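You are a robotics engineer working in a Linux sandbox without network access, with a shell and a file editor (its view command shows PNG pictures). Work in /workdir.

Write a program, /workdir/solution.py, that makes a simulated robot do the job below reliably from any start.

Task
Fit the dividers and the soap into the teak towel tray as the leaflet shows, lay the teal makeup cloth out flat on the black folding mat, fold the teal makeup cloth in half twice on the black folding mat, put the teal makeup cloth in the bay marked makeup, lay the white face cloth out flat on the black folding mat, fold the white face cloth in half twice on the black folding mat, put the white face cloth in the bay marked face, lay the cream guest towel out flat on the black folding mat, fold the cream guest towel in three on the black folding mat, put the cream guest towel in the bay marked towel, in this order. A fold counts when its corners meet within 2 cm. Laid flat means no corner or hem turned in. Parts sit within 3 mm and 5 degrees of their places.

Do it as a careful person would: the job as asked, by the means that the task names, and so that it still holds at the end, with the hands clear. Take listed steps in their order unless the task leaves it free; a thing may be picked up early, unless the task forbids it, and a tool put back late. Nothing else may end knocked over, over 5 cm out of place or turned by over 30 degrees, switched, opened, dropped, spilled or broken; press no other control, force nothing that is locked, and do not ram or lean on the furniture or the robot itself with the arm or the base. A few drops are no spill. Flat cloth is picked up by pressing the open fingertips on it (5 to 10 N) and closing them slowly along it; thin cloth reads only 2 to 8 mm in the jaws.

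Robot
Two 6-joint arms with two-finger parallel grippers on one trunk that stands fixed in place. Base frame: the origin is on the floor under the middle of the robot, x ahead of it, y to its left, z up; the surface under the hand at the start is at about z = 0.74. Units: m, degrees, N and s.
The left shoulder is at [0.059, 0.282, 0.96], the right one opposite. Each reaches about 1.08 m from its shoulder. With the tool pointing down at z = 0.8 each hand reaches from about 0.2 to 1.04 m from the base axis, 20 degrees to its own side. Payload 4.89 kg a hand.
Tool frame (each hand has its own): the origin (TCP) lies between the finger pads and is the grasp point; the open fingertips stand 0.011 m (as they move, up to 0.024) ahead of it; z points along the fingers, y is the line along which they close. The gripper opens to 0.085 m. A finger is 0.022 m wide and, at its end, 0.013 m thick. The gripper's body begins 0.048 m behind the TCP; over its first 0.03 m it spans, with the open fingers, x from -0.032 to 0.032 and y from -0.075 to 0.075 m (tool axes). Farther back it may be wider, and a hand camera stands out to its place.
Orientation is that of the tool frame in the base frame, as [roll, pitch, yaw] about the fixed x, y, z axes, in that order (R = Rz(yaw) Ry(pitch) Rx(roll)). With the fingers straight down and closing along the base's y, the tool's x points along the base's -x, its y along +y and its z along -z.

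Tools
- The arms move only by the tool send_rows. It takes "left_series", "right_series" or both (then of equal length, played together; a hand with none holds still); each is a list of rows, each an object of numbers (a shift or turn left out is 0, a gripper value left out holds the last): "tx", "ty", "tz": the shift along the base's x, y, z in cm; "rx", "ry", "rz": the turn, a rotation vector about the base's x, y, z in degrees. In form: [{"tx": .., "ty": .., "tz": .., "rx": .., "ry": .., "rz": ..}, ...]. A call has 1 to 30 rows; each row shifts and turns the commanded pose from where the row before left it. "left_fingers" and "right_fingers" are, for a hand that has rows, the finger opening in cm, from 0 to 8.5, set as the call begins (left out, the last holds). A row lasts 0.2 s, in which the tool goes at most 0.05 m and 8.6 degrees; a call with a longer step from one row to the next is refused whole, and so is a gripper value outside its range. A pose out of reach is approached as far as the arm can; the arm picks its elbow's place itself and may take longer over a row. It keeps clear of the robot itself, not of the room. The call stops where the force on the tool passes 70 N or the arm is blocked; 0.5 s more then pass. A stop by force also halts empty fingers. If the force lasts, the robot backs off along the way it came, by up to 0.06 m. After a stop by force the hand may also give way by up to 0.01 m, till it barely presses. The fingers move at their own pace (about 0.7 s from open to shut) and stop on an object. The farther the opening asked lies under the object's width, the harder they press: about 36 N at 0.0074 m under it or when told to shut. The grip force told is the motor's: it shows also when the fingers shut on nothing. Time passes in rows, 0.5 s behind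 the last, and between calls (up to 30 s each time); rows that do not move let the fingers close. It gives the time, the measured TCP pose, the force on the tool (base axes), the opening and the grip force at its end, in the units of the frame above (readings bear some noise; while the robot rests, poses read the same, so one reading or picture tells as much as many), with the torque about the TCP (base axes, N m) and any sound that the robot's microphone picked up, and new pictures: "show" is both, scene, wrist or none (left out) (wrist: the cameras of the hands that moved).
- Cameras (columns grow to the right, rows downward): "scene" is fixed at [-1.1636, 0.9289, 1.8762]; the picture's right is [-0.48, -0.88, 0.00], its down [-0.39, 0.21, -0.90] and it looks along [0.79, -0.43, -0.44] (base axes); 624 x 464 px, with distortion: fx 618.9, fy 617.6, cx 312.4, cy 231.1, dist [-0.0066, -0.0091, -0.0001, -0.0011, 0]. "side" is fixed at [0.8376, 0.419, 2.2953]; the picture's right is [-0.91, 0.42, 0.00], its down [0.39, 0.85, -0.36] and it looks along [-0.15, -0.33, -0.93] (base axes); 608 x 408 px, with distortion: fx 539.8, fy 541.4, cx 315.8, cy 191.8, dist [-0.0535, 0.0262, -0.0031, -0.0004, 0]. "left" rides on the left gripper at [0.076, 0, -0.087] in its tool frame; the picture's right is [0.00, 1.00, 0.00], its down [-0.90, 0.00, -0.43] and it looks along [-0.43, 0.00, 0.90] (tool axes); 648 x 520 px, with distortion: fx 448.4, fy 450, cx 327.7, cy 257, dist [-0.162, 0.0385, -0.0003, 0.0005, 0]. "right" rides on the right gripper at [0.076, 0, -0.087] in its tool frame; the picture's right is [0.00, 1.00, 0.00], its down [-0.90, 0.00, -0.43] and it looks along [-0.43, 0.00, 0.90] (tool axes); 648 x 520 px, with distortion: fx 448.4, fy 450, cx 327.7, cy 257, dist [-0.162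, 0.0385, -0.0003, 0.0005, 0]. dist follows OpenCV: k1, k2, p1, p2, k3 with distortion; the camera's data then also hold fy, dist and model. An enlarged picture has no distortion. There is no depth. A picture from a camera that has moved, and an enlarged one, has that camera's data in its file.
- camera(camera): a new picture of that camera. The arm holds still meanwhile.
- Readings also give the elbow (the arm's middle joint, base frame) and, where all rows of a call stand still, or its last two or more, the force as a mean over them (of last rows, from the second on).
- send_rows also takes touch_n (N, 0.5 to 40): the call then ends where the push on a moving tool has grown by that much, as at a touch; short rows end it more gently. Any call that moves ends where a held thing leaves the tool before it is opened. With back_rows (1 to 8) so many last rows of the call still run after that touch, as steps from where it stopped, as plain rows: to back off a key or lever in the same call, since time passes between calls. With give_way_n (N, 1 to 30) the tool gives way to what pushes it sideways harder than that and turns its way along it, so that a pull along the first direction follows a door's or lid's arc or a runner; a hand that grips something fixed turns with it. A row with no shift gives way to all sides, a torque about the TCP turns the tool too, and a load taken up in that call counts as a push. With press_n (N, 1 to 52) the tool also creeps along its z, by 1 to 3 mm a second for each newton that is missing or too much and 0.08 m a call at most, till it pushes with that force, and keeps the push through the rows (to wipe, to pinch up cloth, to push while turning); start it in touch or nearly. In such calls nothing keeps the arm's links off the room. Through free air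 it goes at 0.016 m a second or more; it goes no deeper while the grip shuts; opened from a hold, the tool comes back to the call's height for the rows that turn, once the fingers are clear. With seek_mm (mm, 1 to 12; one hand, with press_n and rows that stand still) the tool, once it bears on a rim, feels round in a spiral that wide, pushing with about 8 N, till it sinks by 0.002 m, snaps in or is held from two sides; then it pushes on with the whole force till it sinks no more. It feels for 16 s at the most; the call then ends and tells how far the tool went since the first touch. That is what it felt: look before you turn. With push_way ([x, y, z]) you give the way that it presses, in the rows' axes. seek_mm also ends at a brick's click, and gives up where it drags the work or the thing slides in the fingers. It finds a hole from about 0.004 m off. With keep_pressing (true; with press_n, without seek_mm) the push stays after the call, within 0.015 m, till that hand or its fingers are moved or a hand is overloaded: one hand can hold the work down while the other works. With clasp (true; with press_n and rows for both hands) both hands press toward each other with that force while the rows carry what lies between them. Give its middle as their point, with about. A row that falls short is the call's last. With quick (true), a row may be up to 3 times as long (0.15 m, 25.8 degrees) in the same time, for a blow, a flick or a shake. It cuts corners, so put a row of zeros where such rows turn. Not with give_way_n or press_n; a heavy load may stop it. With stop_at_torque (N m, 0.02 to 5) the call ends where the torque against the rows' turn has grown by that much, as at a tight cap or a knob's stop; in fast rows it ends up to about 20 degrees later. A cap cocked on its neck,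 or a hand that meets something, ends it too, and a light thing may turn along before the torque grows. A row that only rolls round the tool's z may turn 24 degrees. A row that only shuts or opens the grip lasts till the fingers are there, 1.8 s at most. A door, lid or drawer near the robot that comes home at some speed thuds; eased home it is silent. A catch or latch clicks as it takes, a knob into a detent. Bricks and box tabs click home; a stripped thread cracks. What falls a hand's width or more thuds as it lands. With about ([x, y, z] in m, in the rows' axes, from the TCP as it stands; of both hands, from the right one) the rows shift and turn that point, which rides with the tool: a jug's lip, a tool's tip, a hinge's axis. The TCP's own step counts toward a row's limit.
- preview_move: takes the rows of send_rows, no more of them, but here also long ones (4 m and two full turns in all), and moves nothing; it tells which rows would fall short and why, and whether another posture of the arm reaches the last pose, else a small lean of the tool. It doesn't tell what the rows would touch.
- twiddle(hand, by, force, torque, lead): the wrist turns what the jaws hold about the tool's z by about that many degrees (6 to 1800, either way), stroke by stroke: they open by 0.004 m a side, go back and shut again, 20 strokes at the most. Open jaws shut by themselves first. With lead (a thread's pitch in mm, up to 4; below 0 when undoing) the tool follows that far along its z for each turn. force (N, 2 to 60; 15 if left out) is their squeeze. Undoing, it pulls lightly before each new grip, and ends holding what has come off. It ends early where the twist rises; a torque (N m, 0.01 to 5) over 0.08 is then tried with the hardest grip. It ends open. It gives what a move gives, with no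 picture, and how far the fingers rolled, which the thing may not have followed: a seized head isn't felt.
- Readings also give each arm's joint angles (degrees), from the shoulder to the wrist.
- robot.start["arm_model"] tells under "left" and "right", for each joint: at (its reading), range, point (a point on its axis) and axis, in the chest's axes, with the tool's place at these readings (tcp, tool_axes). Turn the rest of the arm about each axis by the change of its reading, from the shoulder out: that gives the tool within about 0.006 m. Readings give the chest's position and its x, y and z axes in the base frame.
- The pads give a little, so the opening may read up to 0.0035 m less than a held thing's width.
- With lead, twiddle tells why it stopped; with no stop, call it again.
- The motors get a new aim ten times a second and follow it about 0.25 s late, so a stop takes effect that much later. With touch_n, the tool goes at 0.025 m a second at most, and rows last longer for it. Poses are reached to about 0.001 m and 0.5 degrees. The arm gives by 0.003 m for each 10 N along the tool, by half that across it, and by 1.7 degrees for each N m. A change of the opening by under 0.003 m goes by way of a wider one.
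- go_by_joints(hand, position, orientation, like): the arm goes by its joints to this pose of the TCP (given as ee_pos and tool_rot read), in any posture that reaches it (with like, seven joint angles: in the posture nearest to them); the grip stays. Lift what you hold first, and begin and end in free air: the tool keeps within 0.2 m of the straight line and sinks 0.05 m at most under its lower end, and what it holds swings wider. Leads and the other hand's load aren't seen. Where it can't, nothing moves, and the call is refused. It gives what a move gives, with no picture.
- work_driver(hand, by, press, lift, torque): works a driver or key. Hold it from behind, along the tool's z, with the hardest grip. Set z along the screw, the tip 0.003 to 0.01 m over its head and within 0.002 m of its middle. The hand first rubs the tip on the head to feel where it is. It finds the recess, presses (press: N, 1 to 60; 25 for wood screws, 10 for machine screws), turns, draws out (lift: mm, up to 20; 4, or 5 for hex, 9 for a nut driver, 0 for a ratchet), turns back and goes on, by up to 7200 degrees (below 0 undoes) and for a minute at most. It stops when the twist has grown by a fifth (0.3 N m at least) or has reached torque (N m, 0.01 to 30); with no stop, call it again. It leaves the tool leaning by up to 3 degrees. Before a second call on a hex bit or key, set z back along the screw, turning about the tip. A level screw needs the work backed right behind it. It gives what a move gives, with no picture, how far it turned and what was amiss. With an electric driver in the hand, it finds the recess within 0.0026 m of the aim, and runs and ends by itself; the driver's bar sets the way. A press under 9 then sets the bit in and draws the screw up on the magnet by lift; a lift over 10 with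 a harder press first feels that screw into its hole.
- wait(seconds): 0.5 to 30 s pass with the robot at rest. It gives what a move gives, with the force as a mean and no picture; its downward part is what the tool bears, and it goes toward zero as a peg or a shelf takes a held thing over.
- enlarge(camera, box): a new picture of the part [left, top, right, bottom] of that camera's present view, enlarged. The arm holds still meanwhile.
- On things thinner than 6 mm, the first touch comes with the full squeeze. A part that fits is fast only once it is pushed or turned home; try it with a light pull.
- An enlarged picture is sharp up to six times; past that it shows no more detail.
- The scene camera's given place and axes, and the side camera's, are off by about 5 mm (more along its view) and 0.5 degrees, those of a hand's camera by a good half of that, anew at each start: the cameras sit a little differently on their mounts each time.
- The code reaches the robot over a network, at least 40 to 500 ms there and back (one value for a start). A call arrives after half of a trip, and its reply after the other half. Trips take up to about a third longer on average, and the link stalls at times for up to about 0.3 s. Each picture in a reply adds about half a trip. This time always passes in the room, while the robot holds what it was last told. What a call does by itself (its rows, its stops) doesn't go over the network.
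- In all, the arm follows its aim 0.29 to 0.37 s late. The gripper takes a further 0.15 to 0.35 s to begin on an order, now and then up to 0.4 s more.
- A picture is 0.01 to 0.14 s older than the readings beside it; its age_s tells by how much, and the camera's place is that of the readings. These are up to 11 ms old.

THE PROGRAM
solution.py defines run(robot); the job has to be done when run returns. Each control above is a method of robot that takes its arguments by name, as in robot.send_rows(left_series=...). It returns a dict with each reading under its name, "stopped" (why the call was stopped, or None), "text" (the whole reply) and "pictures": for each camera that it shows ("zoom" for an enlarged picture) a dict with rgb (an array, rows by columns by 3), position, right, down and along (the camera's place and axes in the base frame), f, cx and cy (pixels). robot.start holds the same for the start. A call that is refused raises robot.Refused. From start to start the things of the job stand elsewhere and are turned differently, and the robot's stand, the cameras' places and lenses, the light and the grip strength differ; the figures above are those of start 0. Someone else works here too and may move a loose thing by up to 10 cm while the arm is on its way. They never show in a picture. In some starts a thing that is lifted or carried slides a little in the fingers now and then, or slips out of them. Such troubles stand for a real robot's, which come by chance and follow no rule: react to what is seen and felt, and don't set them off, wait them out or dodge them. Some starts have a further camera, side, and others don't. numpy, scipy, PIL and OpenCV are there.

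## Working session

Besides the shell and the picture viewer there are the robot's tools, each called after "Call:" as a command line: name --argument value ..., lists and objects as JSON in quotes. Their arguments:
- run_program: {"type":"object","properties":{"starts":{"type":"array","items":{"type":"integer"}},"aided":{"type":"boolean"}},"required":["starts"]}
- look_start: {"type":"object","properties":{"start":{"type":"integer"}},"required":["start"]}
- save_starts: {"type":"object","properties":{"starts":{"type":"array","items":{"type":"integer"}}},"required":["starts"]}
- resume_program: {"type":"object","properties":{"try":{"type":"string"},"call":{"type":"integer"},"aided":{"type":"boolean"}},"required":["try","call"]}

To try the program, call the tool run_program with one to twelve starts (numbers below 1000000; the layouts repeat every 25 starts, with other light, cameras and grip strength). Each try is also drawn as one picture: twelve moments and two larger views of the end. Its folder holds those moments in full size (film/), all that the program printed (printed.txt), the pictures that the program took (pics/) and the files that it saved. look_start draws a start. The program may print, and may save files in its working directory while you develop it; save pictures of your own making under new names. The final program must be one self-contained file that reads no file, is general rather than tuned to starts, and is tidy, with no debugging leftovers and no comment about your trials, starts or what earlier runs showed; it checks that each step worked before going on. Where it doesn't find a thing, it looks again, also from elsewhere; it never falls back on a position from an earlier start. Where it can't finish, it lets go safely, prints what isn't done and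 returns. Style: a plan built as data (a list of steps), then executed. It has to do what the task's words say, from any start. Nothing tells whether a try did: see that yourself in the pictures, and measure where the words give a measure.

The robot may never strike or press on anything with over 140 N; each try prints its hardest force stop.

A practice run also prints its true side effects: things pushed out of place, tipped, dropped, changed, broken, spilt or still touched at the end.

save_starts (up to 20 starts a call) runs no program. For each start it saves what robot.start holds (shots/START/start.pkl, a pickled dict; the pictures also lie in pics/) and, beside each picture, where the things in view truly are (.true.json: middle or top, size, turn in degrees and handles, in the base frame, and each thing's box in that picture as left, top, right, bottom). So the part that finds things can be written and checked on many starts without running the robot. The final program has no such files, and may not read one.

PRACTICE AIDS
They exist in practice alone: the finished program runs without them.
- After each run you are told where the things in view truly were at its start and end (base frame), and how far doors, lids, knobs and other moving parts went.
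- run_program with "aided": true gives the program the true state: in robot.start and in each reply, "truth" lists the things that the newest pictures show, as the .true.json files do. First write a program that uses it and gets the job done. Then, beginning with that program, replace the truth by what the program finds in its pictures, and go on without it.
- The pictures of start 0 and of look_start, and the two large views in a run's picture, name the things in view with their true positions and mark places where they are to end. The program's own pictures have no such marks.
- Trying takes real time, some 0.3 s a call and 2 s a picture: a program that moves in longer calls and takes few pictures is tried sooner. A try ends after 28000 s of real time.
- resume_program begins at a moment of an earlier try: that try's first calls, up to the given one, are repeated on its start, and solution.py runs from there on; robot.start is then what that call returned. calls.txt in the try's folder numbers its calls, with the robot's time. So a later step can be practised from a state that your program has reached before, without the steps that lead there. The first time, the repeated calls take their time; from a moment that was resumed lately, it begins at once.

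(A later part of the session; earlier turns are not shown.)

```bash
cd /workdir; cat dev/p5_cloth.py
```

```text
# ---------------------------------------------------------------- cloths

X, Y = np.eye(2)
PRESS = 7                                    # push of the open fingertips on cloth (N)
BEYOND = 0.004                               # how far outside a hem the outer fingertip comes down
SHUT = 0.011                                 # the opening at which a scoop has gathered its fold
HELD = 0.0013                                # the jaws read less than this when they are empty
FOLD_SCOOP = 0.054                           # the opening that takes up two layers
STOW_SCOOP = 0.058                           # the opening that takes up a folded cloth
FOLD_BRUSH = 0.011
FOLD_SKEW = 0.0025
V = {}
MOST_EASE = 0.004                            # the most by which creases may blur the outline of a flat cloth

# A cloth's colour test, its size flat and folded, and the middle and half sizes of its bay in the tray's axes.
Cloth = namedtuple("Cloth", "name colour size folded bay bay_half")
TEAL = Cloth("teal makeup cloth", is_teal, (0.25, 0.25), (0.125, 0.125), (0.091, 0.076), (0.088, 0.079))
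WHITE = Cloth("white face cloth", is_white, (0.25, 0.25), (0.125, 0.125), (-0.091, 0.076), (0.088, 0.079))
CREAM = Cloth("cream guest towel", is_cream, (0.25, 0.325), (0.247, 0.108), (0.031, -0.082), (0.148, 0.073))


class Hem:
    """A stretch of outline that two hands could take, with the cloth to its left.

    full is the length of the cloth's side if the stretch runs from corner to corner.
    A hem without a worth is just a line between two outlying points."""

    def __init__(self, start, end, worth, full=None, blunt=(0, 0)):
        self.start, self.end, self.worth, self.full, self.blunt = start, end, worth, full, blunt
        self.length = np.linalg.norm(end - start)
        self.along = unit(end - start)
        self.inward = across(self.along)


def hems_of(blob, cloth):
    """Whole sides between two corners and straight runs from a square corner, the likeliest true hems first."""
    corners, hems = corners_of(blob), []
    for a, b in itertools.permutations(corners, 2):
        length = np.linalg.norm(b.point - a.point)
        full = min((side for side in cloth.size if side > length - 0.012), default=np.inf)
        if length < 0.85 * full or max(a.squareness, b.squareness) < 0.3 or max(a.angle, b.angle) > 135:
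            continue
        depth = (stretch_of(blob.outline, a.index, b.index) - a.point) @ across(unit(b.point - a.point))
        if depth.min() > -0.013 and depth.max() < 0.035:
            worth = 0.22 + 0.14 * (a.squareness + b.squareness) - 4 * abs(full - 0.004 - length) - 3 * np.abs(depth).mean()
            hems.append(Hem(a.point, b.point, worth, full, (a.blunt, b.blunt)))
    for c in corners:
        for step in (1, -1) if c.squareness > 0.25 else ():
            points = np.roll(blob.outline, -c.index, 0)[::step][int(2000 * c.blunt):int(1000 * max(cloth.size)) - 20] - c.point
            bent = (n for n in range(30, len(points), 3) if np.abs(points[:n] @ across(unit(points[n]))).max() > 0.008)
            end = points[next(bent, len(points)) - 12]
            if np.linalg.norm(end) > 0.09:
                worth = (0.04 + min(np.linalg.norm(end), 0.2)) * np.sqrt(c.squareness)
                hems.append(Hem(*(c.point, c.point + end)[::step], worth, None, (c.blunt, 0)[::step]))
    return sorted(hems, key=lambda hem: -hem.worth)


class Sheet:
    """A patch taken as four-cornered: its axes are those nearest to the base's x and y.

    blunt tells how far the outline stays short of each corner, tips how pointed it is there, dents how far each side bends."""

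    def __init__(self, blob):
        self.blob, outline = blob, blob.outline
        frame = blob.rectangle()
        turn = wrap(heading(frame[1] - frame[0]), 90)
        marks = [np.argmax(outline @ way(turn + 45 + 90 * k)) for k in range(4)]
        edges = [stretch_of(outline, a, b) for a, b in zip(marks, np.roll(marks, -1))]
        self.corners = outline[marks]
        self.dents = np.zeros(4)
        if min(map(len, edges)) > 50:
            lines = [Line(edge, 0.15) for edge in edges]
            self.corners = np.array([lines[k - 1].meet(lines[k]) for k in range(4)])
            self.dents = np.array([Line(edge[25:-25]).bend if len(edge) > 60 else 0 for edge in edges])
        gaps = spatial.distance.cdist(self.corners, outline)
        self.blunt = gaps.min(1)
        self.tips = ndimage.minimum_filter1d(blob.angles(9), 29, mode="wrap")[gaps.argmin(1)]
        self.turned = (self.tips > 133) & (self.blunt > 0.004) | (self.blunt > 0.0105)
        far_left, near_left, near_right, far_right = self.corners
        self.middle = self.corners.mean(0)
        spans = np.array([far_left + far_right - near_left - near_right, far_left + near_left - far_right - near_right]) / 2
        self.size = np.linalg.norm(spans, axis=1)
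        self.x, self.y = map(unit, spans)
        self.sides = np.linalg.norm(np.roll(self.corners, -1, 0) - self.corners, axis=1)
        self.diagonals = np.linalg.norm(self.corners[:2] - self.corners[2:], axis=1)

    def measures(self, size, slack):
        return (np.abs(self.sides - np.tile(size, 2)) < np.resize(slack, 4)).all()

    def is_spread(self, cloth, slack):
        return self.measures(np.subtract(cloth.size, 0.004), slack) and np.ptp(self.diagonals) < 1.5 * slack

    def is_flat(self, cloth, ease):
        return (self.is_spread(cloth, 0.009 + ease) and self.blob.area > (0.935 - 3 * ease) * np.prod(cloth.size)
                and self.blunt.max() < 0.013 and self.dents.max() < 0.011 + ease)


def overshoot(halved, folded):
    """How far the upper layers of a second fold reach past the lower ones, on the left and on the right.

    The outline shows it where they are too long, the place of the crease where they are too short."""
    near = halved.corners[[1, 2]]
    beyond = (near - folded.corners[[1, 2]]) @ halved.x
    spare = (halved.corners[[0, 3]] + near - 2 * folded.corners[[0, 3]]) @ halved.x
    return np.where(beyond > 0.006, beyond, np.minimum(beyond, spare))


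def scoop_depth(opening):
    """How far inside the cloth's edge a scoop ends."""
    return opening - BEYOND - SHUT / 2


def station(middle, z, angle, lean=(0, 0), slack=0.003):
    """Where two hands hold a line of cloth: its middle, height and way, their lean and how slack they leave it."""
    return np.array([*middle, z, angle, *lean, slack])


class Hold:
    """Two hands on one line of cloth; angle is the way from the right hand to the left."""

    def __init__(self, middle, span, angle, twists):
        self.middle, self.span, self.angle, self.twists = middle, span, angle, twists

    def poses(self, at):
        half = way(at[3]) * (self.span - at[6]) / 2
        return {h: pose(at[:2] + SIDE[h] * half, at[2], at[3] + self.twists[h], at[4:6]) for h in HANDS}

    def leg(self, a, b, first, splits=2):
        """Both hands' poses on the way from the first ones, at station a, to station b; None if there is no way."""
        last = paired(self.poses(b))
        if last:
            halfway = {h: (first[h] + last[h]) / 2 for h in HANDS}
            if arm_gap(halfway) > 0.008 and all(in_reach(h, halfway[h], 0.813) for h in HANDS):
                return [last]
            before = splits and self.leg(a, (a + b) / 2, first, splits - 1)
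            after = before and self.leg((a + b) / 2, b, before[-1], splits - 1)
            return before + after if after else None

    def route(self, stations):
        """The poses at the grip, then the leg to each station; None if the arms can't pass through them all."""
        stations = [station(self.middle, MAT, self.angle, slack=0), *stations]
        both = self.poses(stations[0])
        route = [[paired(both, {h: way(q[3]) for h, q in both.items()}, 0.06)]]
        for a, b in zip(stations, stations[1:]):
            leg = route[-1][-1] and self.leg(a, b, route[-1][-1])
            if not leg:
                return None
            route.append(leg)
        return route


def best_route(a, b, stations_for):
    """The least strained way for two hands to take the points a and b and pass through the hold's stations.

    The jaws close across the line between the points."""
    found = []
    for right, left in ((a, b), (b, a)):
        angle = wrap(heading(left - right) - 90) + 90
        for inward in ((0, 0), (180, 0), (0, 180)) if -20 < angle < 200 else ():
            hold = Hold((a + b) / 2, np.linalg.norm(b - a), angle, {"right": -inward[0], "left": inward[1] - 180})
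            route = hold.route(stations_for(hold))
            if route:
                strain = sum(np.linalg.norm(q[4:]) for q in route[0][0].values()) + abs(angle - 90) / 2 + 0.05 * sum(inward)
                found.append((strain, hold, route))
                break
    if not found:
        raise Trouble("the two hands can't take the cloth there")
    return min(found, key=lambda option: option[0])[1:]


def tracks(legs):
    return {h: [both[h] for leg in legs for both in leg] for h in HANDS}


class ClothWork:
    """Lays cloths flat, folds them and puts them in their bays."""

    def __init__(self, arms, eyes, trays):
        self.arms, self.eyes, self.trays = arms, eyes, trays
        self.places, self.stowed, self.holding = {}, [], []
        self.last_move = self.led = None
        self.turned = []
        self.dice = np.random.default_rng(0)

    @property
    def mat(self):
        return self.eyes.mat

    @property
    def tray(self):
        return self.trays.tray

    @property
    def better_hand(self):
        return "right" if self.mat[1] < 0.03 else "left"

    def lane(self, right, left):
        """A point on the mat within those limits of its middle, towards where both arms reach well."""
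        return self.mat + Y * np.clip(0.4 * (0.03 - self.mat[1]), -right, left)

    def on_mat(self, sheet):
        return (np.abs(sheet.corners - self.mat) < MAT_HALF + 0.008).all()

    # -- looking

    def patch(self, chart, cloth):
        """The largest patch of the cloth's colour, leaving out the leaflet, the soap and the cloths in their bays."""
        tray = self.tray
        x, y = np.moveaxis(chart.xy - self.mat, -1, 0)
        room = chart.box(tray.middle, TRAY_HALF + 0.03, tray.yaw) & ~is_tray(chart)
        for middle, half in [(SOAP.seat, POCKET_HALF)] + [(other.bay, other.bay_half) for other in self.stowed]:
            room &= ~chart.box(tray.at(*middle), half, tray.yaw)
        room |= (x > -0.19) & (y > np.where(x < 0.33, -0.21, -0.1))
        blob = next(iter(chart.blobs(cloth.colour(chart) & room, 0.005)), None)
        draw(chart, blob, cloth)
        return blob

    def look(self, cloth, distance=0.5):
        """The cloth's patch, sought where it was left and then all over the table."""
        areas = [self.mat + offset for offset in ((0.08, 0.33), (0.22, 0.08), (0, 0), (0, 0.5), (0.25, 0.45), (0.04, -0.33))]
        target = self.places[cloth] if cloth in self.places else areas.pop(0)
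        for _ in range(10):
            view = self.eyes.view("left" if target[1] > -0.02 else "right", target, distance)
            blob = self.patch(Chart(view, target, (0.24, 0.36), MAT + 0.002), cloth)
            if blob and blob.whole:
                self.places[cloth] = blob.middle
                return blob
            if not blob and not areas:
                break
            target, distance = blob.middle if blob else areas.pop(0), 0.6
        raise Trouble(f"the {cloth.name} is not in sight")

    def seen_flat(self, cloth):
        sheet = Sheet(self.look(cloth))
        if not (self.on_mat(sheet) and sheet.is_flat(cloth, MOST_EASE + 0.002)):
            raise Undone("it no longer lies flat on the mat")
        return sheet

    def seen_halved(self, cloth):
        sheet = Sheet(self.look(cloth, 0.36))
        note("ONCE", 1000 * sheet.sides, 1000 * sheet.diagonals, 1000 * sheet.dents, 1000 * sheet.blunt, sheet.blob.deepest_edge(sheet.corners), 1000 * (sheet.middle - self.mat))
        if not sheet.measures((0.246, 0.123), (0.014, 0.009)):
            raise Undone(f"folded once, its sides are {millimetres(sheet.sides)}")
        return sheet

    def seen_folded(self, cloth):
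        sheet = Sheet(self.look(cloth, 0.24 + 0.5 * cloth.folded[0]))
        offset = sheet.blob.deepest_edge(sheet.corners)
        note("FOLDED", 1000 * sheet.sides, 1000 * sheet.diagonals, 1000 * sheet.dents, 1000 * sheet.blunt, offset, 1000 * (sheet.middle - self.mat))
        snap("inspect", cloth, sheet.middle)
        if not sheet.measures(cloth.folded, 0.013) or offset > 0.02:
            raise Undone(f"folded, its sides are {millimetres(sheet.sides)} and its layers {millimetres([offset])} apart")
        return sheet

    # -- taking hold and letting go

    def clears_tray(self, q):
        knuckles = [q[:2] + s * 0.055 * way(q[3] + 90) - 0.05 * np.radians(q[4:]) for s in (1, -1)]
        return min(self.tray.distance(p) for p in knuckles) > 0.025

    def pinch(self, grips, opening, toward=np.zeros(2), tilt=0.0, scoop=0, least=HELD):
        """Presses the open fingertips on the cloth and shuts them, so that the hands end in those poses.

        In a scoop, made in so many steps, the inner fingertip stays where it is and the outer one gathers up
        every layer of an edge. toward tells which side the cloth is on."""
        arms, hands = self.arms, list(grips)
        inward = {h: way(q[3] + 90) * np.sign(way(q[3] + 90) @ toward) for h, q in grips.items()}
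        grips = {h: q + pose(-inward[h] * bool(scoop) * (opening - SHUT) / 2, edge_drop(q), 0, tilt * inward[h])
                 for h, q in grips.items()}
        goals = {h: self.eyes.parked(h, *grips.values()) for h in HANDS}
        goals.update({h: shifted(q, z=0.06) for h, q in grips.items()})
        arms.travel(goals, fingers={h: opening for h in grips})
        for _ in range(2):
            arms.go({h: shifted(q, z=0.005) for h, q in grips.items()}, speed=0.1)
            arms.stay(grips, 4, press_n=PRESS)
            widths = np.linspace(opening, SHUT, scoop + 1)
            for before, width in zip(widths, widths[1:]):
                with contextlib.suppress(Slipped):
                    arms.go({h: shifted(arms.aim[h], inward[h] * (before - width) / 2) for h in grips}, speed=0.012,
                            press_n=PRESS, fingers={h: width for h in grips})
                if any(arms.width(h) > width + 0.012 and arms.grip(h) > 10 for h in grips):
                    raise Trouble("a fingertip is caught")
            with contextlib.suppress(Slipped):
                arms.stay(grips, 4, press_n=PRESS, fingers={h: 0 for h in grips})
            note("closed", [(h, arms.width(h), arms.reading[h + "_grasp_force"]) for h in grips])
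            if max(map(arms.width, grips)) > 0.028:
                raise Trouble("the fingers did not shut on the cloth")
            weak = [h for h in grips if arms.grip(h) < 18]
            if weak:
                arms.go({h: shifted(arms.aim[h], z=0.005) for h in weak},
< truncated lines 293-409 >
...        ends = [blob.exit(p + 0.02 * hem.inward, -hem.inward) + (opening / 2 - BEYOND) * hem.inward for p in ends]
        hold, route = best_route(*ends, stations)
        if not all(map(self.clears_tray, route[0][0].values())):
            raise Trouble("the hem lies too near the tray")
        return hold, route, opening

    def spread(self, hem, hold, route, opening):
        """Carries out such a plan. A hem that lies short of its length is drawn taut on the way."""
        arms = self.arms
        note("spread", hem.start, hem.end, round(hem.length, 3), hem.full, round(hold.angle), hold.twists, hold.forward, [len(leg) for leg in route])
        self.pinch(route[0][0], opening, hem.inward, 1.5 * bool(hem.worth))
        give = hem.full - 0.006 - hem.length if hem.full else 0 if hem.worth else 0.08
        slack = int(give > 0.012)
        if slack:
            arms.go(tracks(route[1:2]))
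            apart = {h: shifted(q, SIDE[h] * way(hold.angle) * (give + 0.008) / 2) for h, q in route[1][-1].items()}
            if all(in_reach(h, q) for h, q in apart.items()):
                taut = arms.go(apart, speed=0.015, touch_n=2.5)
                hold.span = np.linalg.norm((arms.aim["left"] - arms.aim["right"])[:2]) - 0.004 * taut
                note("stretched", taut, hold.span, give)
                route = hold.route(hold.stations) or route
        arms.go(tracks(route[1 + slack:4]), rest=3)
        arms.go(tracks(route[4:]), speed=0.16)
        self.led = hold.forward
        if hem.full:
            self.brush_out(hold.forward, 0.0075)
        else:
            self.rise(self.release(0.05))

    def mend_corner(self, sheet, corner, under):
        arms, hand = self.arms, "left" if corner[1] > 0 else "right"
        inward = unit(sheet.middle - corner)

        def at(depth, height):
            q = leaned(hand, pose(corner + depth * inward, MAT + 0.05, -45 * SIDE[hand]))
            return shifted(q, z=height + edge_drop(q) - 0.05)

        first = 0.014 if under else 0.038
        note("mend", under, corner, at(first, 0)[4:])
        arms.travel({hand: at(first, 0.05), OTHER[hand]: self.eyes.parked(OTHER[hand], corner)}, fingers={hand: 0})
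        if under:
            arms.go({hand: at(first, 0.006)}, speed=0.1)
            arms.stay([hand], 3, press_n=5)
            q = arms.aim[hand]
            arms.go({hand: [shifted(q, 0.024 * inward), shifted(q, 0.0245 * inward), shifted(q, -0.003 * inward)]}, speed=0.03, press_n=5, rest=4)
        else:
            arms.go({hand: at(first, 0.0045)}, speed=0.1)
            arms.go({hand: at(0.003, 0.0045)}, speed=0.04)
            arms.stay([hand], 10, press_n=7)
        self.rise([hand])

    def spreads(self, cloth, blob):
        """The hems worth taking, each with a way to trail it, the most promising first."""
        options = []
        for hem in hems_of(blob, cloth):
            worth = hem.worth + 0.04 * self.dice.random() + 0.08 * ((hem.full or 0) > cloth.size[0])
            worth += 0.15 * sum(min(np.linalg.norm(end - p) for end in (hem.start, hem.end)) < 0.025 for p in self.turned)
            if self.led is not None:
                worth += -0.35 * (hem.inward @ self.led < -0.7) + 0.04 * (bool(hem.full) and hem.inward @ self.led > 0.7)
            if worth > 0.11:
                turns = (True, False) if hem.full and hem.full < cloth.size[1] else (False,)
                options += [(worth - 0.08 * k - 0.06 * (not flip), hem, lengthwise, flip)
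                            for k, lengthwise in enumerate(turns) for flip in (True, False)]
        options = [option[1:] for option in sorted(options, key=lambda option: -option[0])[:12]]
        far = max(itertools.combinations([point + 0.01 * inward for point, inward, _ in tips_of(blob)], 2),
                  key=lambda pair: np.linalg.norm(pair[0] - pair[1]) + 0.03 * self.dice.random(), default=None)
        if far and np.linalg.norm(far[0] - far[1]) > 0.2 and self.last_move != "stretch":
            options.append((Hem(*far, None), False, True))
        return options

    def unfold(self, cloth, blob, afresh):
        """One move that should leave the cloth flatter; returns its kind."""
        if self.tray.distance(blob.middle) < 0.01:
            self.fetch(cloth, blob)
            return "fetch"
        for hem, lengthwise, flip in () if afresh else self.spreads(cloth, blob):
            try:
                plan = self.plan_spread(cloth, blob, hem, lengthwise, flip)
            except Trouble:
                note("no route", hem.start, hem.end, lengthwise, flip)
                continue
            note("plan", lengthwise, flip)
            self.spread(hem, *plan)
            return "whole" if hem.full else "part" if hem.worth else "stretch"
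        self.led = None
        self.drag_out(cloth, blob)
        return "drag"

    def lay_flat(self, cloth):
        """Looks and unfolds in turn until the outline is the flat cloth's. Where that stalls it begins afresh."""
        self.last_move = self.led = None
        best, stalls, ease, failures, mends, gestures = 0.0, 0, 0.0, 0, 0, []
        for move in range(30):
            self.arms.check_time()
            blob = self.look(cloth)
            sheet, spread = Sheet(blob), blob.area / np.prod(cloth.size)
            note("STATE", self.last_move, round(spread, 3), 1000 * sheet.sides, 1000 * sheet.diagonals, 1000 * sheet.dents, 1000 * sheet.blunt, 1000 * (sheet.middle - self.mat), sheet.tips)
            flat = self.on_mat(sheet) and sheet.is_flat(cloth, ease)
            if flat and (not sheet.turned.any() or mends >= 7):
                return (f"{move} moves, sides {millimetres(sheet.sides)}, "
                        f"corners rounded by {millimetres(sheet.blunt)}, {100 * spread:.0f} % of its area")
            self.turned = []
            if sheet.is_spread(cloth, 0.016):
                ease = min(ease + 0.001, MOST_EASE)
                small = sheet.turned & (sheet.blunt < 0.014)
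                self.turned = sheet.corners[small]
                mends += bool(small.any())
                if self.last_move != "mend":
                    gestures = [True, False] if self.dice.random() < 0.5 else [False, True]
                    V["inset"] = [0.011, 0.024][self.dice.integers(2)]
                    gestures = gestures * int(self.dice.random() < 0.7)
                    target = np.argmax(small * sheet.tips)
                if gestures and small[target]:
                    snap("corner", sheet, target)
                    with contextlib.suppress(Trouble):
                        self.mend_corner(sheet, sheet.corners[target], gestures.pop())
                    snap("corner", sheet, target)
                    self.last_move = "mend"
                    snap(None, "mend")
                    continue
                note("TURNED", small, V["inset"])
            if spread > best + 0.04 or spread > 0.8 or self.last_move == "drag":
                best, stalls = spread, 0
            try:
                self.last_move = self.unfold(cloth, blob, stalls >= 4 or np.linalg.norm(blob.middle - self.mat) > 0.23)
                self.places[cloth] = self.mat
                stalls, failures = stalls + 1, 0
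                snap(None, self.last_move)
            except Trouble as trouble:
                print(f"   {trouble}")
                snap(None, "fail")
                stalls, failures = stalls + 0.5, failures + 1
                self.recover()
                if failures >= 10:
                    raise Hopeless(f"the {cloth.name} can't be lifted")
        raise Trouble("it won't lie flat")

    # -- folding

    def fold_in_half(self, cloth):
        """Lifts the middle line with both hands, lets the halves hang and lays them down together."""
        sheet = self.seen_flat(cloth)
        f, half = -SIDE[self.better_hand] * Y, sheet.size[1] / 2
        goal = self.lane(0.03, 0.06) - 0.004 * X
        end = goal + f * (half / 2 - 0.015)

        def stations(hold):
            angle = hold.angle + wrap(-hold.angle, 180)
            return [station(hold.middle, MAT + half + 0.02, hold.angle),
                    station(end - f * (half + 0.01), MAT + half + 0.015, angle),
                    station(end - 0.04 * f, MAT + 0.035, angle, -25 * f), station(end, MAT + 0.014, angle, -35 * f)]

        reach = sheet.x * (sheet.size[0] / 2 - 0.022) + FOLD_SKEW * f
        self.lay_crease(best_route(sheet.middle + reach, sheet.middle - reach, stations)[1], f)
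        self.places[cloth] = goal
        snap(None, "fold1")
        return f"sides {millimetres(self.seen_halved(cloth).sides)}"

    def fold_again(self, cloth):
        """Scoops up both layers of the far end and lays them on the near end."""
        sheet, hand = self.seen_halved(cloth), self.better_hand
        f, depth, yaw = -sheet.x, scoop_depth(FOLD_SCOOP), heading(sheet.x) - 90 * SIDE[hand]
        far, near = (np.mean([sheet.blob.exit(sheet.middle + s * 0.048 * sheet.y, d) for s in (1, -1)], 0) for d in (-f, f))
        start, end = far + depth * f, near - depth * f
        rise = 0.45 * np.linalg.norm(end - start)
        arc = [leaned(hand, pose(start + t * (end - start), MAT + z, yaw), way(yaw))
               for t, z in ((0, 0), (0.15, 0.72 * rise), (0.48, 1.05 * rise), (0.8, 0.72 * rise), (1, 0.016))]
        note("again", [q[3:] for q in arc])
        self.pinch({hand: arc[0]}, FOLD_SCOOP, f, 2.5, 3)
        self.arms.go({hand: arc[1:]}, speed=0.1)
        self.brush_out(f, FOLD_BRUSH)
        self.places[cloth] = (sheet.middle + near) / 2
        snap(None, "fold2")
        for slides in range(3):
            folded = Sheet(self.look(cloth, 0.3))
            over = overshoot(sheet, folded)
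            note("OVER", slides, 1000 * over, 1000 * folded.sides, 1000 * (folded.middle - self.mat))
            if slides == 2 or not 0.008 < np.abs(over).max() < 0.055 or not folded.measures(cloth.folded, 0.03):
                break
            self.slide_top(folded, over)
            snap(None, "slid")
        self.seen_folded(cloth)
        if np.abs(over).max() > 0.014:
            snap("reject", over)
        return f"ends {millimetres(over)} apart, sides {millimetres(folded.sides)}"

    def slide_top(self, folded, over):
        """Rolls the second crease along, by sliding the upper layers under two fingertips."""
        arms, hand = self.arms, self.better_hand
        place = folded.middle + folded.x * (0.03 if over.mean() > 0 else -0.015)
        q = leaned(hand, pose(place, MAT + 0.05, heading(folded.x)), folded.x)
        arms.travel({hand: q}, fingers={hand: 0.06})
        arms.go({hand: shifted(q, z=edge_drop(q) - drawn_back(0.06) - 0.042)}, speed=0.1)
        arms.stay([hand], 4, press_n=3)
        turn = np.degrees((over[1] - over[0]) / folded.size[1])
        arms.go({hand: arms.aim[hand] + pose(over.mean() * folded.x, 0, turn)}, speed=0.02, rest=1, press_n=3)
        self.rise([hand])

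    def fold_in_three(self, cloth):
        """Lifts the line a third of the way along and lays it on the other end, so that the towel lies in a Z."""
        sheet = self.seen_flat(cloth)
        f, third = -SIDE[self.better_hand] * sheet.y, sheet.size[1] / 3
        line = sheet.middle - f * third / 2
        crease = line + f * third

        def stations(hold):
            return [station(line + f * third * 0.3, MAT + third * 0.7, hold.angle),
                    station(crease - f * 0.005, MAT + third - 0.008, hold.angle),
                    station(crease + f * (third - 0.015) * 0.7, MAT + third * 0.6, hold.angle),
                    station(crease + f * (third - 0.02), MAT + 0.018, hold.angle, -25 * f)]

        ends = [sheet.blob.exit(line, s * sheet.x) - 0.022 * s * sheet.x for s in (1, -1)]
        self.lay_crease(best_route(*ends, stations)[1], f)
        self.places[cloth] = crease + f * third / 2
        snap(None, "fold3")
        return f"sides {millimetres(self.seen_folded(cloth).sides)}"

    # -- putting away

    def stow(self, cloth):
        self.trays.find_tray()
        if self.tray.distance(self.places[cloth]) > 0:
            self.carry_to_bay(cloth)
        return self.check_bay(cloth)

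    def carry_to_bay(self, cloth):
        """Scoops up one end of the folded cloth, carries it hanging and trails it into its bay."""
        arms, hand, depth = self.arms, "right", scoop_depth(STOW_SCOOP)
        snap(None, "pick")
        sheet = self.seen_folded(cloth)
        length = sheet.size[0]
        near_room = sheet.middle[0] - length / 2 - (self.mat[0] - MAT_HALF[0])
        inward = sheet.x if cloth is CREAM and near_room > 0.012 else -sheet.x
        q = pose(sheet.blob.exit(sheet.middle, -inward) + depth * inward, MAT + 0.06, heading(sheet.x) + 90)
        self.pinch({hand: shifted(leaned(hand, q, way(q[3])), z=-0.06)}, STOW_SCOOP, inward, 3, 3, least=0.0028)
        f, yaw, hang = -np.sign(inward[0]) * way(self.tray.yaw), self.tray.yaw + 90, length - depth + 0.01
        bay, high = self.tray.at(*cloth.bay), TRAY_RIM + hang + 0.025
        tail = bay - f * length / 2
        over, end = tail + 0.05 * f, tail + hang * f
        stages = [(0.12, 0, [(q[:2] + 0.3 * hang * inward, MAT + 0.7 * hang, q[3]), (q[:2] + 0.5 * hang * inward, high, q[3])]),
                  (0.16, 2, [((q[:2] + over) / 2, high, yaw), (over, high, yaw)]),
                  (0.08, 0, [(over, TRAY_FLOOR + hang + 0.014, yaw), (tail + 0.008 * f, TRAY_FLOOR + hang + 0.004, yaw),
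                             (end - 0.035 * f, TRAY_FLOOR + 0.037, yaw), (end, TRAY_FLOOR + 0.011, yaw)])]
        for speed, rest, stops in stages:
            if arms.width(hand) < HELD:
                raise Undone("it slipped from the fingers")
            arms.go({hand: [leaned(hand, pose(*stop)) for stop in stops]}, speed=speed, rest=rest)
            self.places[cloth] = stops[-1][0]
        self.rise(self.release(0.034))
        snap(None, "bay")

    def check_bay(self, cloth):
        bay = self.tray.at(*cloth.bay)
        view = self.eyes.view("right", bay - (0.015, 0), 0.3 + 0.5 * cloth.folded[0], 0, TRAY_FLOOR)
        chart = Chart(view, bay, (0.24, 0.36), TRAY_FLOOR + 0.006)
        blob = self.patch(chart, cloth)
        snap("bay", bay, cloth)
        if not blob or (blob.mask & ~chart.box(bay, np.add(cloth.bay_half, 0.008), self.tray.yaw)).sum() > 100:
            raise Undone("it does not lie within its bay")
        sheet = Sheet(blob)
        offset = blob.deepest_edge(sheet.corners if cloth is CREAM else sheet.corners[1:3])
        note("BAY", 1000 * sheet.sides, 1000 * sheet.dents, 1000 * sheet.blunt, offset, 1000 * (sheet.middle - bay))
        if not sheet.measures(cloth.folded - 0.008 * X, (0.022, 0.016)) or offset > 0.02:
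            raise Undone(f"in its bay, its sides are {millimetres(sheet.sides)} and its layers {millimetres([offset])} apart")
        self.stowed.append(cloth)
        return f"sides {millimetres(sheet.sides)}"
```

```bash
cd /workdir; sed -n 288,412p dev/p5_cloth.py
```

```text
            if max(map(arms.width, grips)) > 0.028:
                raise Trouble("the fingers did not shut on the cloth")
            weak = [h for h in grips if arms.grip(h) < 18]
            if weak:
                arms.go({h: shifted(arms.aim[h], z=0.005) for h in weak},
                        fingers={h: max(0.0032, arms.width(h) + 0.0005) for h in weak})
                arms.stay(weak, fingers={h: 0 for h in weak})
            note("pinched", opening, [(h, arms.width(h), arms.reading[h + "_grasp_force"], round(np.linalg.norm(q[4:]))) for h, q in grips.items()])
            grips = {h: shifted(q, 0.005 * inward[h]) for h, q in grips.items() if arms.width(h) < least}
            if not grips:
                self.holding = hands
                return
            opening += 0.01
            arms.go({h: shifted(q, z=0.025) for h, q in grips.items()}, fingers={h: opening for h in grips}, rest=2)
        raise Trouble("the pinch is empty")

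    def release(self, opening):
        """Opens the hands that hold cloth, and tells which they are."""
        hands, self.holding = self.holding, []
        self.arms.stay(hands, fingers={h: opening for h in hands})
        return hands

    def rise(self, hands):
        self.arms.go({h: leaned(h, shifted(self.arms.aim[h], z=0.07)) for h in hands})

    def brush_out(self, forward, height, opening=0.05):
        """Lets go of a hem and strokes it forward with the rear fingertips, so that it unrolls."""
        low = {h: np.r_[q[:2], MAT + height + edge_drop(q) - drawn_back(opening), q[3:]] for h, q in self.arms.aim.items()}
        hands = self.release(opening)
        self.arms.go({h: [low[h], leaned(h, shifted(low[h], (opening + 0.015) * forward))] for h in hands}, speed=0.06)
        self.rise(hands)

    def lay_crease(self, route, forward):
        """Pinches up a crease, takes it along a route of four legs and draws the fingers off it."""
        arms = self.arms
        self.pinch(route[0][0], 0.042)
        arms.go(tracks(route[1:3]), speed=0.11, rest=2)
        arms.go(tracks(route[3:]), speed=0.1)
        self.release(0.02)
        arms.go({h: [leaned(h, shifted(q, 0.022 * forward, 0.014)), leaned(h, shifted(q, 0.025 * forward, 0.05))]
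                 for h, q in arms.aim.items()}, speed=0.1)
        arms.go(route[2][-1])

    def recover(self):
        """After a trouble: lowers onto the mat any cloth that hangs from the hands, and clears them away."""
        held, self.holding = {h: self.arms.aim[h] for h in self.holding}, []
        if held and min(q[2] for q in held.values()) > TRAY_RIM + 0.02:
            shift = self.mat - np.mean([q[:2] for q in held.values()], 0)
            stops = [{h: leaned(h, pose(q[:2] + shift, z or q[2], q[3])) for h, q in held.items()} for z in (None, MAT + 0.04)]
            if len(held) == 2:
                stops = [paired(both) for both in stops]
            if all(stops):
                with contextlib.suppress(Trouble):
                    self.arms.go({h: [stop[h] for stop in stops] for h in held}, speed=0.12)
        self.arms.clear_away()

    # -- laying flat

    def fetch(self, cloth, blob):
        """Lifts the cloth out of the tray and trails it onto the mat."""
        hand, length = "right", np.linalg.norm(cloth.size)
        point = max(blob.chart.xy[blob.depths() > 0.012][::41], key=lambda p: min(self.trays.wall_gap(p), 0.05)
                    + 0.1 * np.linalg.norm(p - blob.middle) + 0.005 * self.dice.random())
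        q = pose(point, TRAY_FLOOR + 0.06, self.tray.yaw + 90)
        self.pinch({hand: shifted(leaned(hand, q, way(q[3])), z=-0.055)}, 0.045)
        stops = [(point, TRAY_RIM + 0.8 * length), (self.mat - 0.13 * Y, TRAY_RIM + 0.8 * length), (self.mat + 0.1 * Y, MAT + 0.02)]
        self.arms.go({hand: [leaned(hand, pose(xy, z, q[3])) for xy, z in stops]}, speed=0.16)
        self.rise(self.release(0.035))

    def drag_out(self, cloth, blob):
        """Hangs the cloth from one outlying point and trails it onto the mat, which leaves a corner at its tail."""
        arms, hand, length = self.arms, "left", np.linalg.norm(cloth.size)
        along = way(np.clip(72 + heading(self.mat), 65, 100))

        def worth(tip):
            point, _, angle = tip
            return (np.linalg.norm(point - blob.middle) - 0.001 * abs(angle - 85) + 0.04 * self.dice.random()
                    - 3 * max(0, np.linalg.norm(point - shoulder(hand)[:2]) - 0.92) - (self.tray.distance(point) < 0.06)
                    - 0.5 * (self.last_move == "drag") * (point - blob.middle) @ along)

        point, inward, _ = max(tips_of(blob), key=worth)
        note("drag_out", point)
        q = pose(point + 0.036 * inward, MAT + 0.07, wrap(heading(inward) + 30, 180) - 30)
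        self.pinch({hand: shifted(leaned(hand, q, way(q[3])), z=-0.07)}, 0.05, least=0.0016)
        q = arms.aim[hand]
        start = self.lane(0.0, 0.03) - (0.01, 0) - 0.165 * along
        end = start + along * (length - 0.04)
        yaw = np.clip(wrap(heading(-along) + q[3] - heading(inward) + 30) - 30, -150, 120)
        arms.go({hand: [leaned(hand, pose(q[:2] - (0.04, 0), TABLE + length * 0.8, q[3])),
                        leaned(hand, pose(start, MAT + length, yaw)),
                        leaned(hand, pose(end - 0.06 * along, MAT + 0.04, yaw)),
                        leaned(hand, pose(end, MAT + 0.012, yaw))]})
        self.rise(self.release(0.035))

    def plan_spread(self, cloth, blob, hem, lengthwise, flip):
        """How to hang the cloth from two points of a hem and trail it onto the mat.

        It is trailed along the mat's length or across it, and with flip it lands with its other face up."""
        drop = sum(cloth.size) - hem.full if hem.full else 0.9 * np.linalg.norm(cloth.size)
        spare = 0 if lengthwise else MAT_HALF[1] - (hem.full or hem.length) / 2 - 0.018
        lane = self.lane(min(spare, 0.03 * bool(hem.full)), min(spare, 0.07))
        turn = 0 if hem.full else np.clip(1.1 * heading(self.mat), -25, 25)
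        laid = drop if lengthwise else min(drop, 0.29)

        def stations(hold):
            sense = np.sign(way(hold.angle - 90) @ hem.inward) * (1 if flip else -1)
            angle = 90 + (90 * sense if lengthwise else turn)
            hold.forward = f = way(angle - 90) * sense
            end = lane + f * (laid / 2 - 0.04)
            start = end - f * min(drop + 0.02, 0.31)
            hold.stations = [station(hold.middle + 0.3 * drop * hem.inward, MAT + 0.7 * drop, hold.angle, slack=0.008),
                             station((hold.middle + start) / 2, MAT + drop + 0.03, (hold.angle + angle) / 2, slack=0.008),
                             station(start, MAT + drop + 0.01, angle), station(end - 0.05 * f, MAT + 0.05, angle),
                             station(end, MAT + (0.01 if hem.full else 0.028), angle)]
            return hold.stations

        opening = 0.034 if hem.worth else 0.044
        insets = [max(np.clip(0.1 * (hem.full or hem.length), 0.013, 0.024), 1.4 * blunt + 0.012) for blunt in hem.blunt]
        insets = [V.get("inset", i) if any(np.linalg.norm(end - p) < 0.025 for p in self.turned) else i for i, end in zip(insets, (hem.start, hem.end))]
        ends = [hem.start + insets[0] * hem.along, hem.end - insets[1] * hem.along]
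        if hem.worth:
            ends = [blob.exit(p + 0.02 * hem.inward, -hem.inward) + (opening / 2 - BEYOND) * hem.inward for p in ends]
        hold, route = best_route(*ends, stations)
        if not all(map(self.clears_tray, route[0][0].values())):
            raise Trouble("the hem lies too near the tray")
```

```bash
cd /workdir; cat /tmp/fk4.py; cat dev/p6_plan.py; cat dev/dbg.py; ls tools; cat tools/*.sh | head -60
```

```text
import sys,os; sys.path[:0]=['/workdir/dev','/workdir']; os.environ['FAKE']='1'
import fake,solution,core,dbg,glob,numpy as np,truth,time
s=dbg.layout(); T=truth.things(s); m=np.array(T.get('black folding mat',{'top':[.545,.03]})['top'][:2])
def cal(e): e.mat=m
core.Eyes.calibrate=cal
def ft(t): t.tray=core.Box(m+(0.043,-0.38),0,core.TRAY_HALF,core.TABLE,core.TRAY_RIM)
core.TrayWork.find_tray=ft
core.TrayWork.fit=lambda t,p: t.find_tray()
core.Blob.deepest_edge=lambda b:0.0
rng=np.random.default_rng(s); cnt={}
def bay(w,cloth):
    if cloth.name[0]=='w' and not cnt.get('redo'): cnt['redo']=1; cnt[cloth.name]=-2; raise core.Undone('test')
    w.stowed.append(cloth)
core.ClothWork.check_bay=bay
def look(w,cloth,distance=0.5):
    k=cnt[cloth.name]=cnt.get(cloth.name,-1)+1
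    t=w.mat; size=np.array(cloth.size); half=size/2; yaw=rng.normal(0,3); off=rng.normal(0,0.006,2); tag=dbg.TAG[0]; side=1 if m[1]<0.03 else -1
    if k==-1: t=w.tray.at(*cloth.bay); half=np.array([.06,.06])
    elif k==0: t=m+{'t':(-0.04,0.33),'w':(0.17,0.39),'c':(0.27,0.13)}[cloth.name[0]]; half=np.array([0.08,0.06])
    elif k==1: half=np.array([0.07,0.1]); yaw=rng.uniform(0,90)
    elif k==2: half=np.array([0.125,0.06]); off=w.lane(0.03,0.07)-m
    elif k in(3,4): half=half*0.93; off=w.lane(0.03,0.04)-m
    elif tag=='fold1': half=np.array([0.123,0.062]); off=w.lane(0.03,0.06)-m
    elif tag in('fold2','pick','fold3'):
        half,off=(np.array([0.123,0.055]),np.array([0,side*0.108])) if cloth is core.CREAM else (np.array([0.062,0.062]),w.lane(0.03,0.06)-m-0.06*core.X)
    else: off=(w.lane(0.03,0.04)-m)*(0.3 if cloth is core.CREAM else 1); half=half-0.002; yaw/=2
    w.arms.travel({'left':core.lookout('left',t,distance),'right':w.eyes.parked('right')})
    c=core.Chart.__new__(core.Chart); c.cell=0.001; c.origin=t-(0.24,0.36); c.xy=c.origin+0.001*np.moveaxis(np.mgrid[:480,:720],0,-1); c.seen=np.ones((480,720),bool)
    b=c.blobs(c.box(t+off,half,yaw),0.004)[0]; w.places[cloth]=b.middle; return b
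core.ClothWork.look=look
r=fake.Fake(s); o=r.send_rows
def sr(**k):
    x=dict(o(**k),stopped=None)
    for h in core.HANDS:
        if k.get(h+'_fingers')==0: r.s[h+'_grip_width']=x[h+'_grip_width']=0.005
    return x
r.send_rows=sr
t0=time.time(); solution.run(r); L=open('log.txt').read(); print(s,m,'noroute',L.count('no route'),'t',r.s['time_s'],'cpu',round(time.time()-t0))


# ---------------------------------------------------------------- the plan

TRIES = 6

# A step's action takes its things and returns what it measured of the result.
Step = namedtuple("Step", "what action things", defaults=[()])


def make_plan(eyes, trays, cloths):
    twice = [("in half", cloths.fold_in_half), ("in half again", cloths.fold_again)]
    in_three = [("in three", cloths.fold_in_three)]
    plan = [Step("find the mat and calibrate the hand cameras", eyes.calibrate)]
    plan += [Step(f"fit the {part.name}", trays.fit, (part,)) for part in (LONG, SHORT, SOAP)]
    for cloth, folds in ((TEAL, twice), (WHITE, twice), (CREAM, in_three)):
        plan += [Step(f"lay the {cloth.name} out flat", cloths.lay_flat, (cloth,)),
                 *(Step(f"fold the {cloth.name} {how}", fold, (cloth,)) for how, fold in folds),
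                 Step(f"put the {cloth.name} in its bay", cloths.stow, (cloth,))]
    return plan + [Step("take the hands clear", eyes.park)]


def execute(plan, arms, recover):
    """Does the steps in their order and returns those that are left undone."""
    index, failures = 0, Counter()
    while index < len(plan) and max(failures.values(), default=0) < TRIES:
        step = plan[index]
        try:
            arms.check_time()
            result = step.action(*step.things)
            print(f"{arms.reading['time_s']:.0f} s, done: {step.what}" + (f" ({result})" if result else ""))
            index += 1
        except Hopeless as reason:
            print(f"Stopping: {reason}")
            break
        except (Trouble, ValueError, IndexError) as trouble:
            print(f"{arms.reading['time_s']:.0f} s, failed: {step.what}: {trouble}")
            snap("failed", trouble)
            failures[index] += 1
            recover()
            if isinstance(trouble, Undone):
                index = [s.things for s in plan].index(step.things)
    return plan[index:]


def run(robot):
    arms = Arms(robot)
    eyes = Eyes(arms)
    trays = TrayWork(arms, eyes)
    cloths = ClothWork(arms, eyes, trays)
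    snap("begin", arms, eyes, trays, cloths)
    left = execute(make_plan(eyes, trays, cloths), arms, cloths.recover)
    if left:
        cloths.recover()
        print("Not done: " + "; ".join(step.what for step in left))
"""dev-only logging and pictures"""
import time, pickle, os, sys, numpy as np, cv2, json
from PIL import Image
def build(parts=None):
    import glob
    src=''.join(open(f).read() for f in sorted(glob.glob('/workdir/dev/p[0-9]*_*.py')))
    return src
def load(f):
    if f.endswith('.pkl'): return pickle.load(open(f,'rb'))
    p=json.load(open(f[:-4]+'.json')); p={k:(np.array(v) if isinstance(v,list) else v) for k,v in p.items()}
    p['rgb']=np.array(Image.open(f).convert('RGB')); return p
def chart_rgb(c):
    g=c.light+4.7; im=np.exp(np.stack([g+c.red-0.16,g,g+c.blue+0.16],-1)); im[~c.seen]=0
    return np.ascontiguousarray(np.clip(im,0,255).astype(np.uint8))
def px(c,xy): return tuple(int(v) for v in np.round((np.asarray(xy)[:2]-c.origin)/c.cell)[::-1])
class Spy:
    def __init__(s,robot):
        s._r=robot; s.start=robot.start; s.Refused=robot.Refused; s.n=0; s.f=open('log.txt','w'); s.truth={}; s.k=0; s.t=0
        s._t(robot.start); s.t0=time.time()
    def _t(s,r):
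        for t in r.get('truth') or []: s.truth[t['name']]=t
    def say(s,*a):
        with np.printoptions(precision=3,suppress=True,linewidth=200): print('#',*a,file=s.f,flush=True)
    def save(s,im,tag):
        s.k+=1; Image.fromarray(im).save(f'd{s.k:03d}_c{s.n}_{tag}.jpg',quality=88)
    def __getattr__(s,name):
        def f(**k):
            t=time.time(); r=getattr(s._r,name)(**k); s.n+=1; s._t(r)
            if 'time_s' in r and 'left_ee_pos' in r:
                s.t=r['time_s']
                hs=[h for h in('left','right') if h+'_series' in k or k.get('hand')==h]
                note=' '.join(l for l in r['text'].split('\n') if not l.startswith(('time_s','left','right','chest','head')))
                if 'as much as was asked' in note: note='TOUCH'
                o={a:b for a,b in k.items() if 'series' not in a}
                print(s.n,f"t={r['time_s']} ({time.time()-t:.0f})",len(k.get('left_series',k.get('right_series',[]))),o or '',*[f"{h[0].upper()} {r[h+'_ee_pos']} {[round(v) for v in r[h+'_tool_rot']]} F{r[h+'_force']} w{r[h+'_grip_width']} g{r[h+'_grasp_force']}".replace(', ',',') for h in hs],note[:300],file=s.f,flush=True)
            else: print(s.n,name,k if name!='preview_move' else r['text'],file=s.f,flush=True)
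            return r
        return f
TAG=['v']; LIMIT=[1e9]
def hook(core,spy):
    core.note=spy.say
    def draw(c,b,cloth=None,marks=(),tag=None):
        spy.save(render(core,c,b,cloth,marks),tag or TAG[0])
    core.draw=draw
def render(core,c,b,cloth=None,marks=()):
    im=chart_rgb(c)
    if b is not None:
        cv2.polylines(im,[np.array([px(c,p) for p in b.outline])],True,(255,0,0),1)
        if cloth is not None:
            for k in core.corners_of(b):
                cv2.putText(im,f'{k.angle:.0f}',px(c,k.point),0,0.5,(255,255,0),1); cv2.circle(im,px(c,k.point),2,(255,255,0),-1)
            for h in core.hems_of(b,cloth)[:1]: cv2.line(im,px(c,h.start),px(c,h.end),(0,255,0) if h.full else (0,128,255),2)
    for m in marks: cv2.circle(im,px(c,m),4,(255,0,255),-1)
    return im

def guarded(spy,f):
    import traceback
    try: f()
    except Exception as e:
        spy.say('EXC',traceback.format_exc()); print('EXC',repr(e)[:200])
def keep(name,views):
    pickle.dump([(v.rgb,v.told,v.place,v.axes,v.focal,v.centre,v.dist) for v in views],open(name+'.pkl','wb'))
def views(core,f):
    out=[]
    for rgb,told,place,axes,focal,centre,dist in pickle.load(open(f,'rb')):
        v=core.View(dict(rgb=rgb,position=place,right=axes[0],down=axes[1],along=axes[2],f=focal[0],fy=focal[1],cx=centre[0],cy=centre[1],dist=dist)); out.append(v)
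    return out
def layout():
    return int(os.getcwd().split('start')[-1].split('_')[0])
def count():
    n=int(open('/tmp/counter').read()); open('/tmp/counter','w').write(str(n+1)); return n
def snaps(core,spy,a,e):
    def scene(tag,p,half=0.14):
        c=spy.start['pictures']['scene']; d=np.asarray(p)-c['position']; z=d@c['along']
        u,v=c['cx']+c['f']*(d@c['right'])/z,c['cy']+c['f']*(d@c['down'])/z; r=max(c['f']*half/z,20); H,W=c['rgb'].shape[:2]
        box=[int(max(0,u-r)),int(max(0,v-r*0.8)),int(min(W,u+r)),int(min(H,v+r*0.8))]
        try: spy.save(spy.enlarge(camera='scene',box=box)['pictures']['zoom']['rgb'],'Z'+tag)
        except Exception as x: spy.say('nozoom',repr(x)[:80])
    def snap(tag,*args):
        if tag is None: TAG[0]=args[0]; return
        if tag=='time':
            if spy.t>LIMIT[0]: raise TimeoutError('time')
            return
        if os.environ.get('FAKE'): return
        if tag=='truth':
            spy.say('TRUTH',[{k:v for k,v in t.items() if k!='box'} for n,t in spy.truth.items() if n in args or 'bay' in n]); return
        if tag=='short':
            try: spy.say('PREVIEW',spy._r.preview_move(**{k:v for k,v in args[0].items() if 'series' in k})['text'][:500].replace('\n',' '))
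            except Exception as x: spy.say('nopreview',repr(x)[:80])
            return
        if tag=='hang' and TAG[0]!='fold1': return
        if tag=='inspect':
            mid,d=args; h='left' if mid[1]>0 else 'right'
            try: spy.save(e.view(h,mid,0.27,float(np.clip(core.heading(-d),-135,135)),core.MAT,52).rgb,'inspect')
            except core.Trouble as x: spy.say('noinspect',x)
        elif tag=='bay':
            bay,cloth=args; v=e.view('right',bay,0.36,0,core.TRAY_FLOOR); c=core.Chart(v,bay,(0.24,0.36),core.TRAY_FLOOR+0.004)
            b=c.blobs(cloth.colour(c)&c.box(bay,cloth.bay_half+0.01),0.003); spy.save(render(core,c,b[0] if b else None),'bay'); scene('bay',np.append(bay,0.75),0.11 if cloth is not core.CREAM else 0.16)
        else:
            hs=[h for h in core.HANDS if a.aim[h][2]<0.99] or ['right']
            if tag=='open' and TAG[0]!='fold1': return
            scene(tag,np.mean([a.aim[h][:3] for h in hs],0)-(0,0,0.03 if 'hang' in tag else 0),0.17 if tag=='hang3' else 0.13)
            h=hs[0] if len(hs)==1 else 'right' if e.mat[1]<0.03 else 'left'
            if tag in('open','hang3'): spy.save(spy.camera(camera=h)['pictures'][h]['rgb'],'W'+tag)
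    core.snap=snap
def picmap(d):
    import glob
    fs=[f for f in sorted(glob.glob(d+'/pics/*.png'),key=lambda f:int(os.path.basename(f).split('_')[0])) if f.endswith(('_left.png','_right.png')) and not os.path.basename(f).startswith('000')]
    ns=[int(l.split()[0]) for l in open(d+'/log.txt') if len(l.split())>1 and l.split()[1]=='camera']
    return dict(zip(ns,fs))
calls.py
crop.py
grid.py
hems.py
last.sh
mont.py
near.py
near2.py
pair.py
seq.py
states.sh
summ.py
tab.py
#!/bin/bash
ls -d /workdir/runs/* | sort | tail -${1:-1}
#!/bin/bash
for d in $(ls -d /workdir/runs/$1_* | sort -t t -k4 -n); do echo "== ${d##*_}"; grep -E '^# (STATE|TROUBLE|CLOTH)' $d/log.txt | awk '{ if ($2=="STATE") printf "%s:%d ", substr($3,1,1),$4*100; else if ($2=="CLOTH") printf "\n%s: ", $3; else printf "[%s %s %s] ", $3,$(NF-1),$NF}'; echo; done
```

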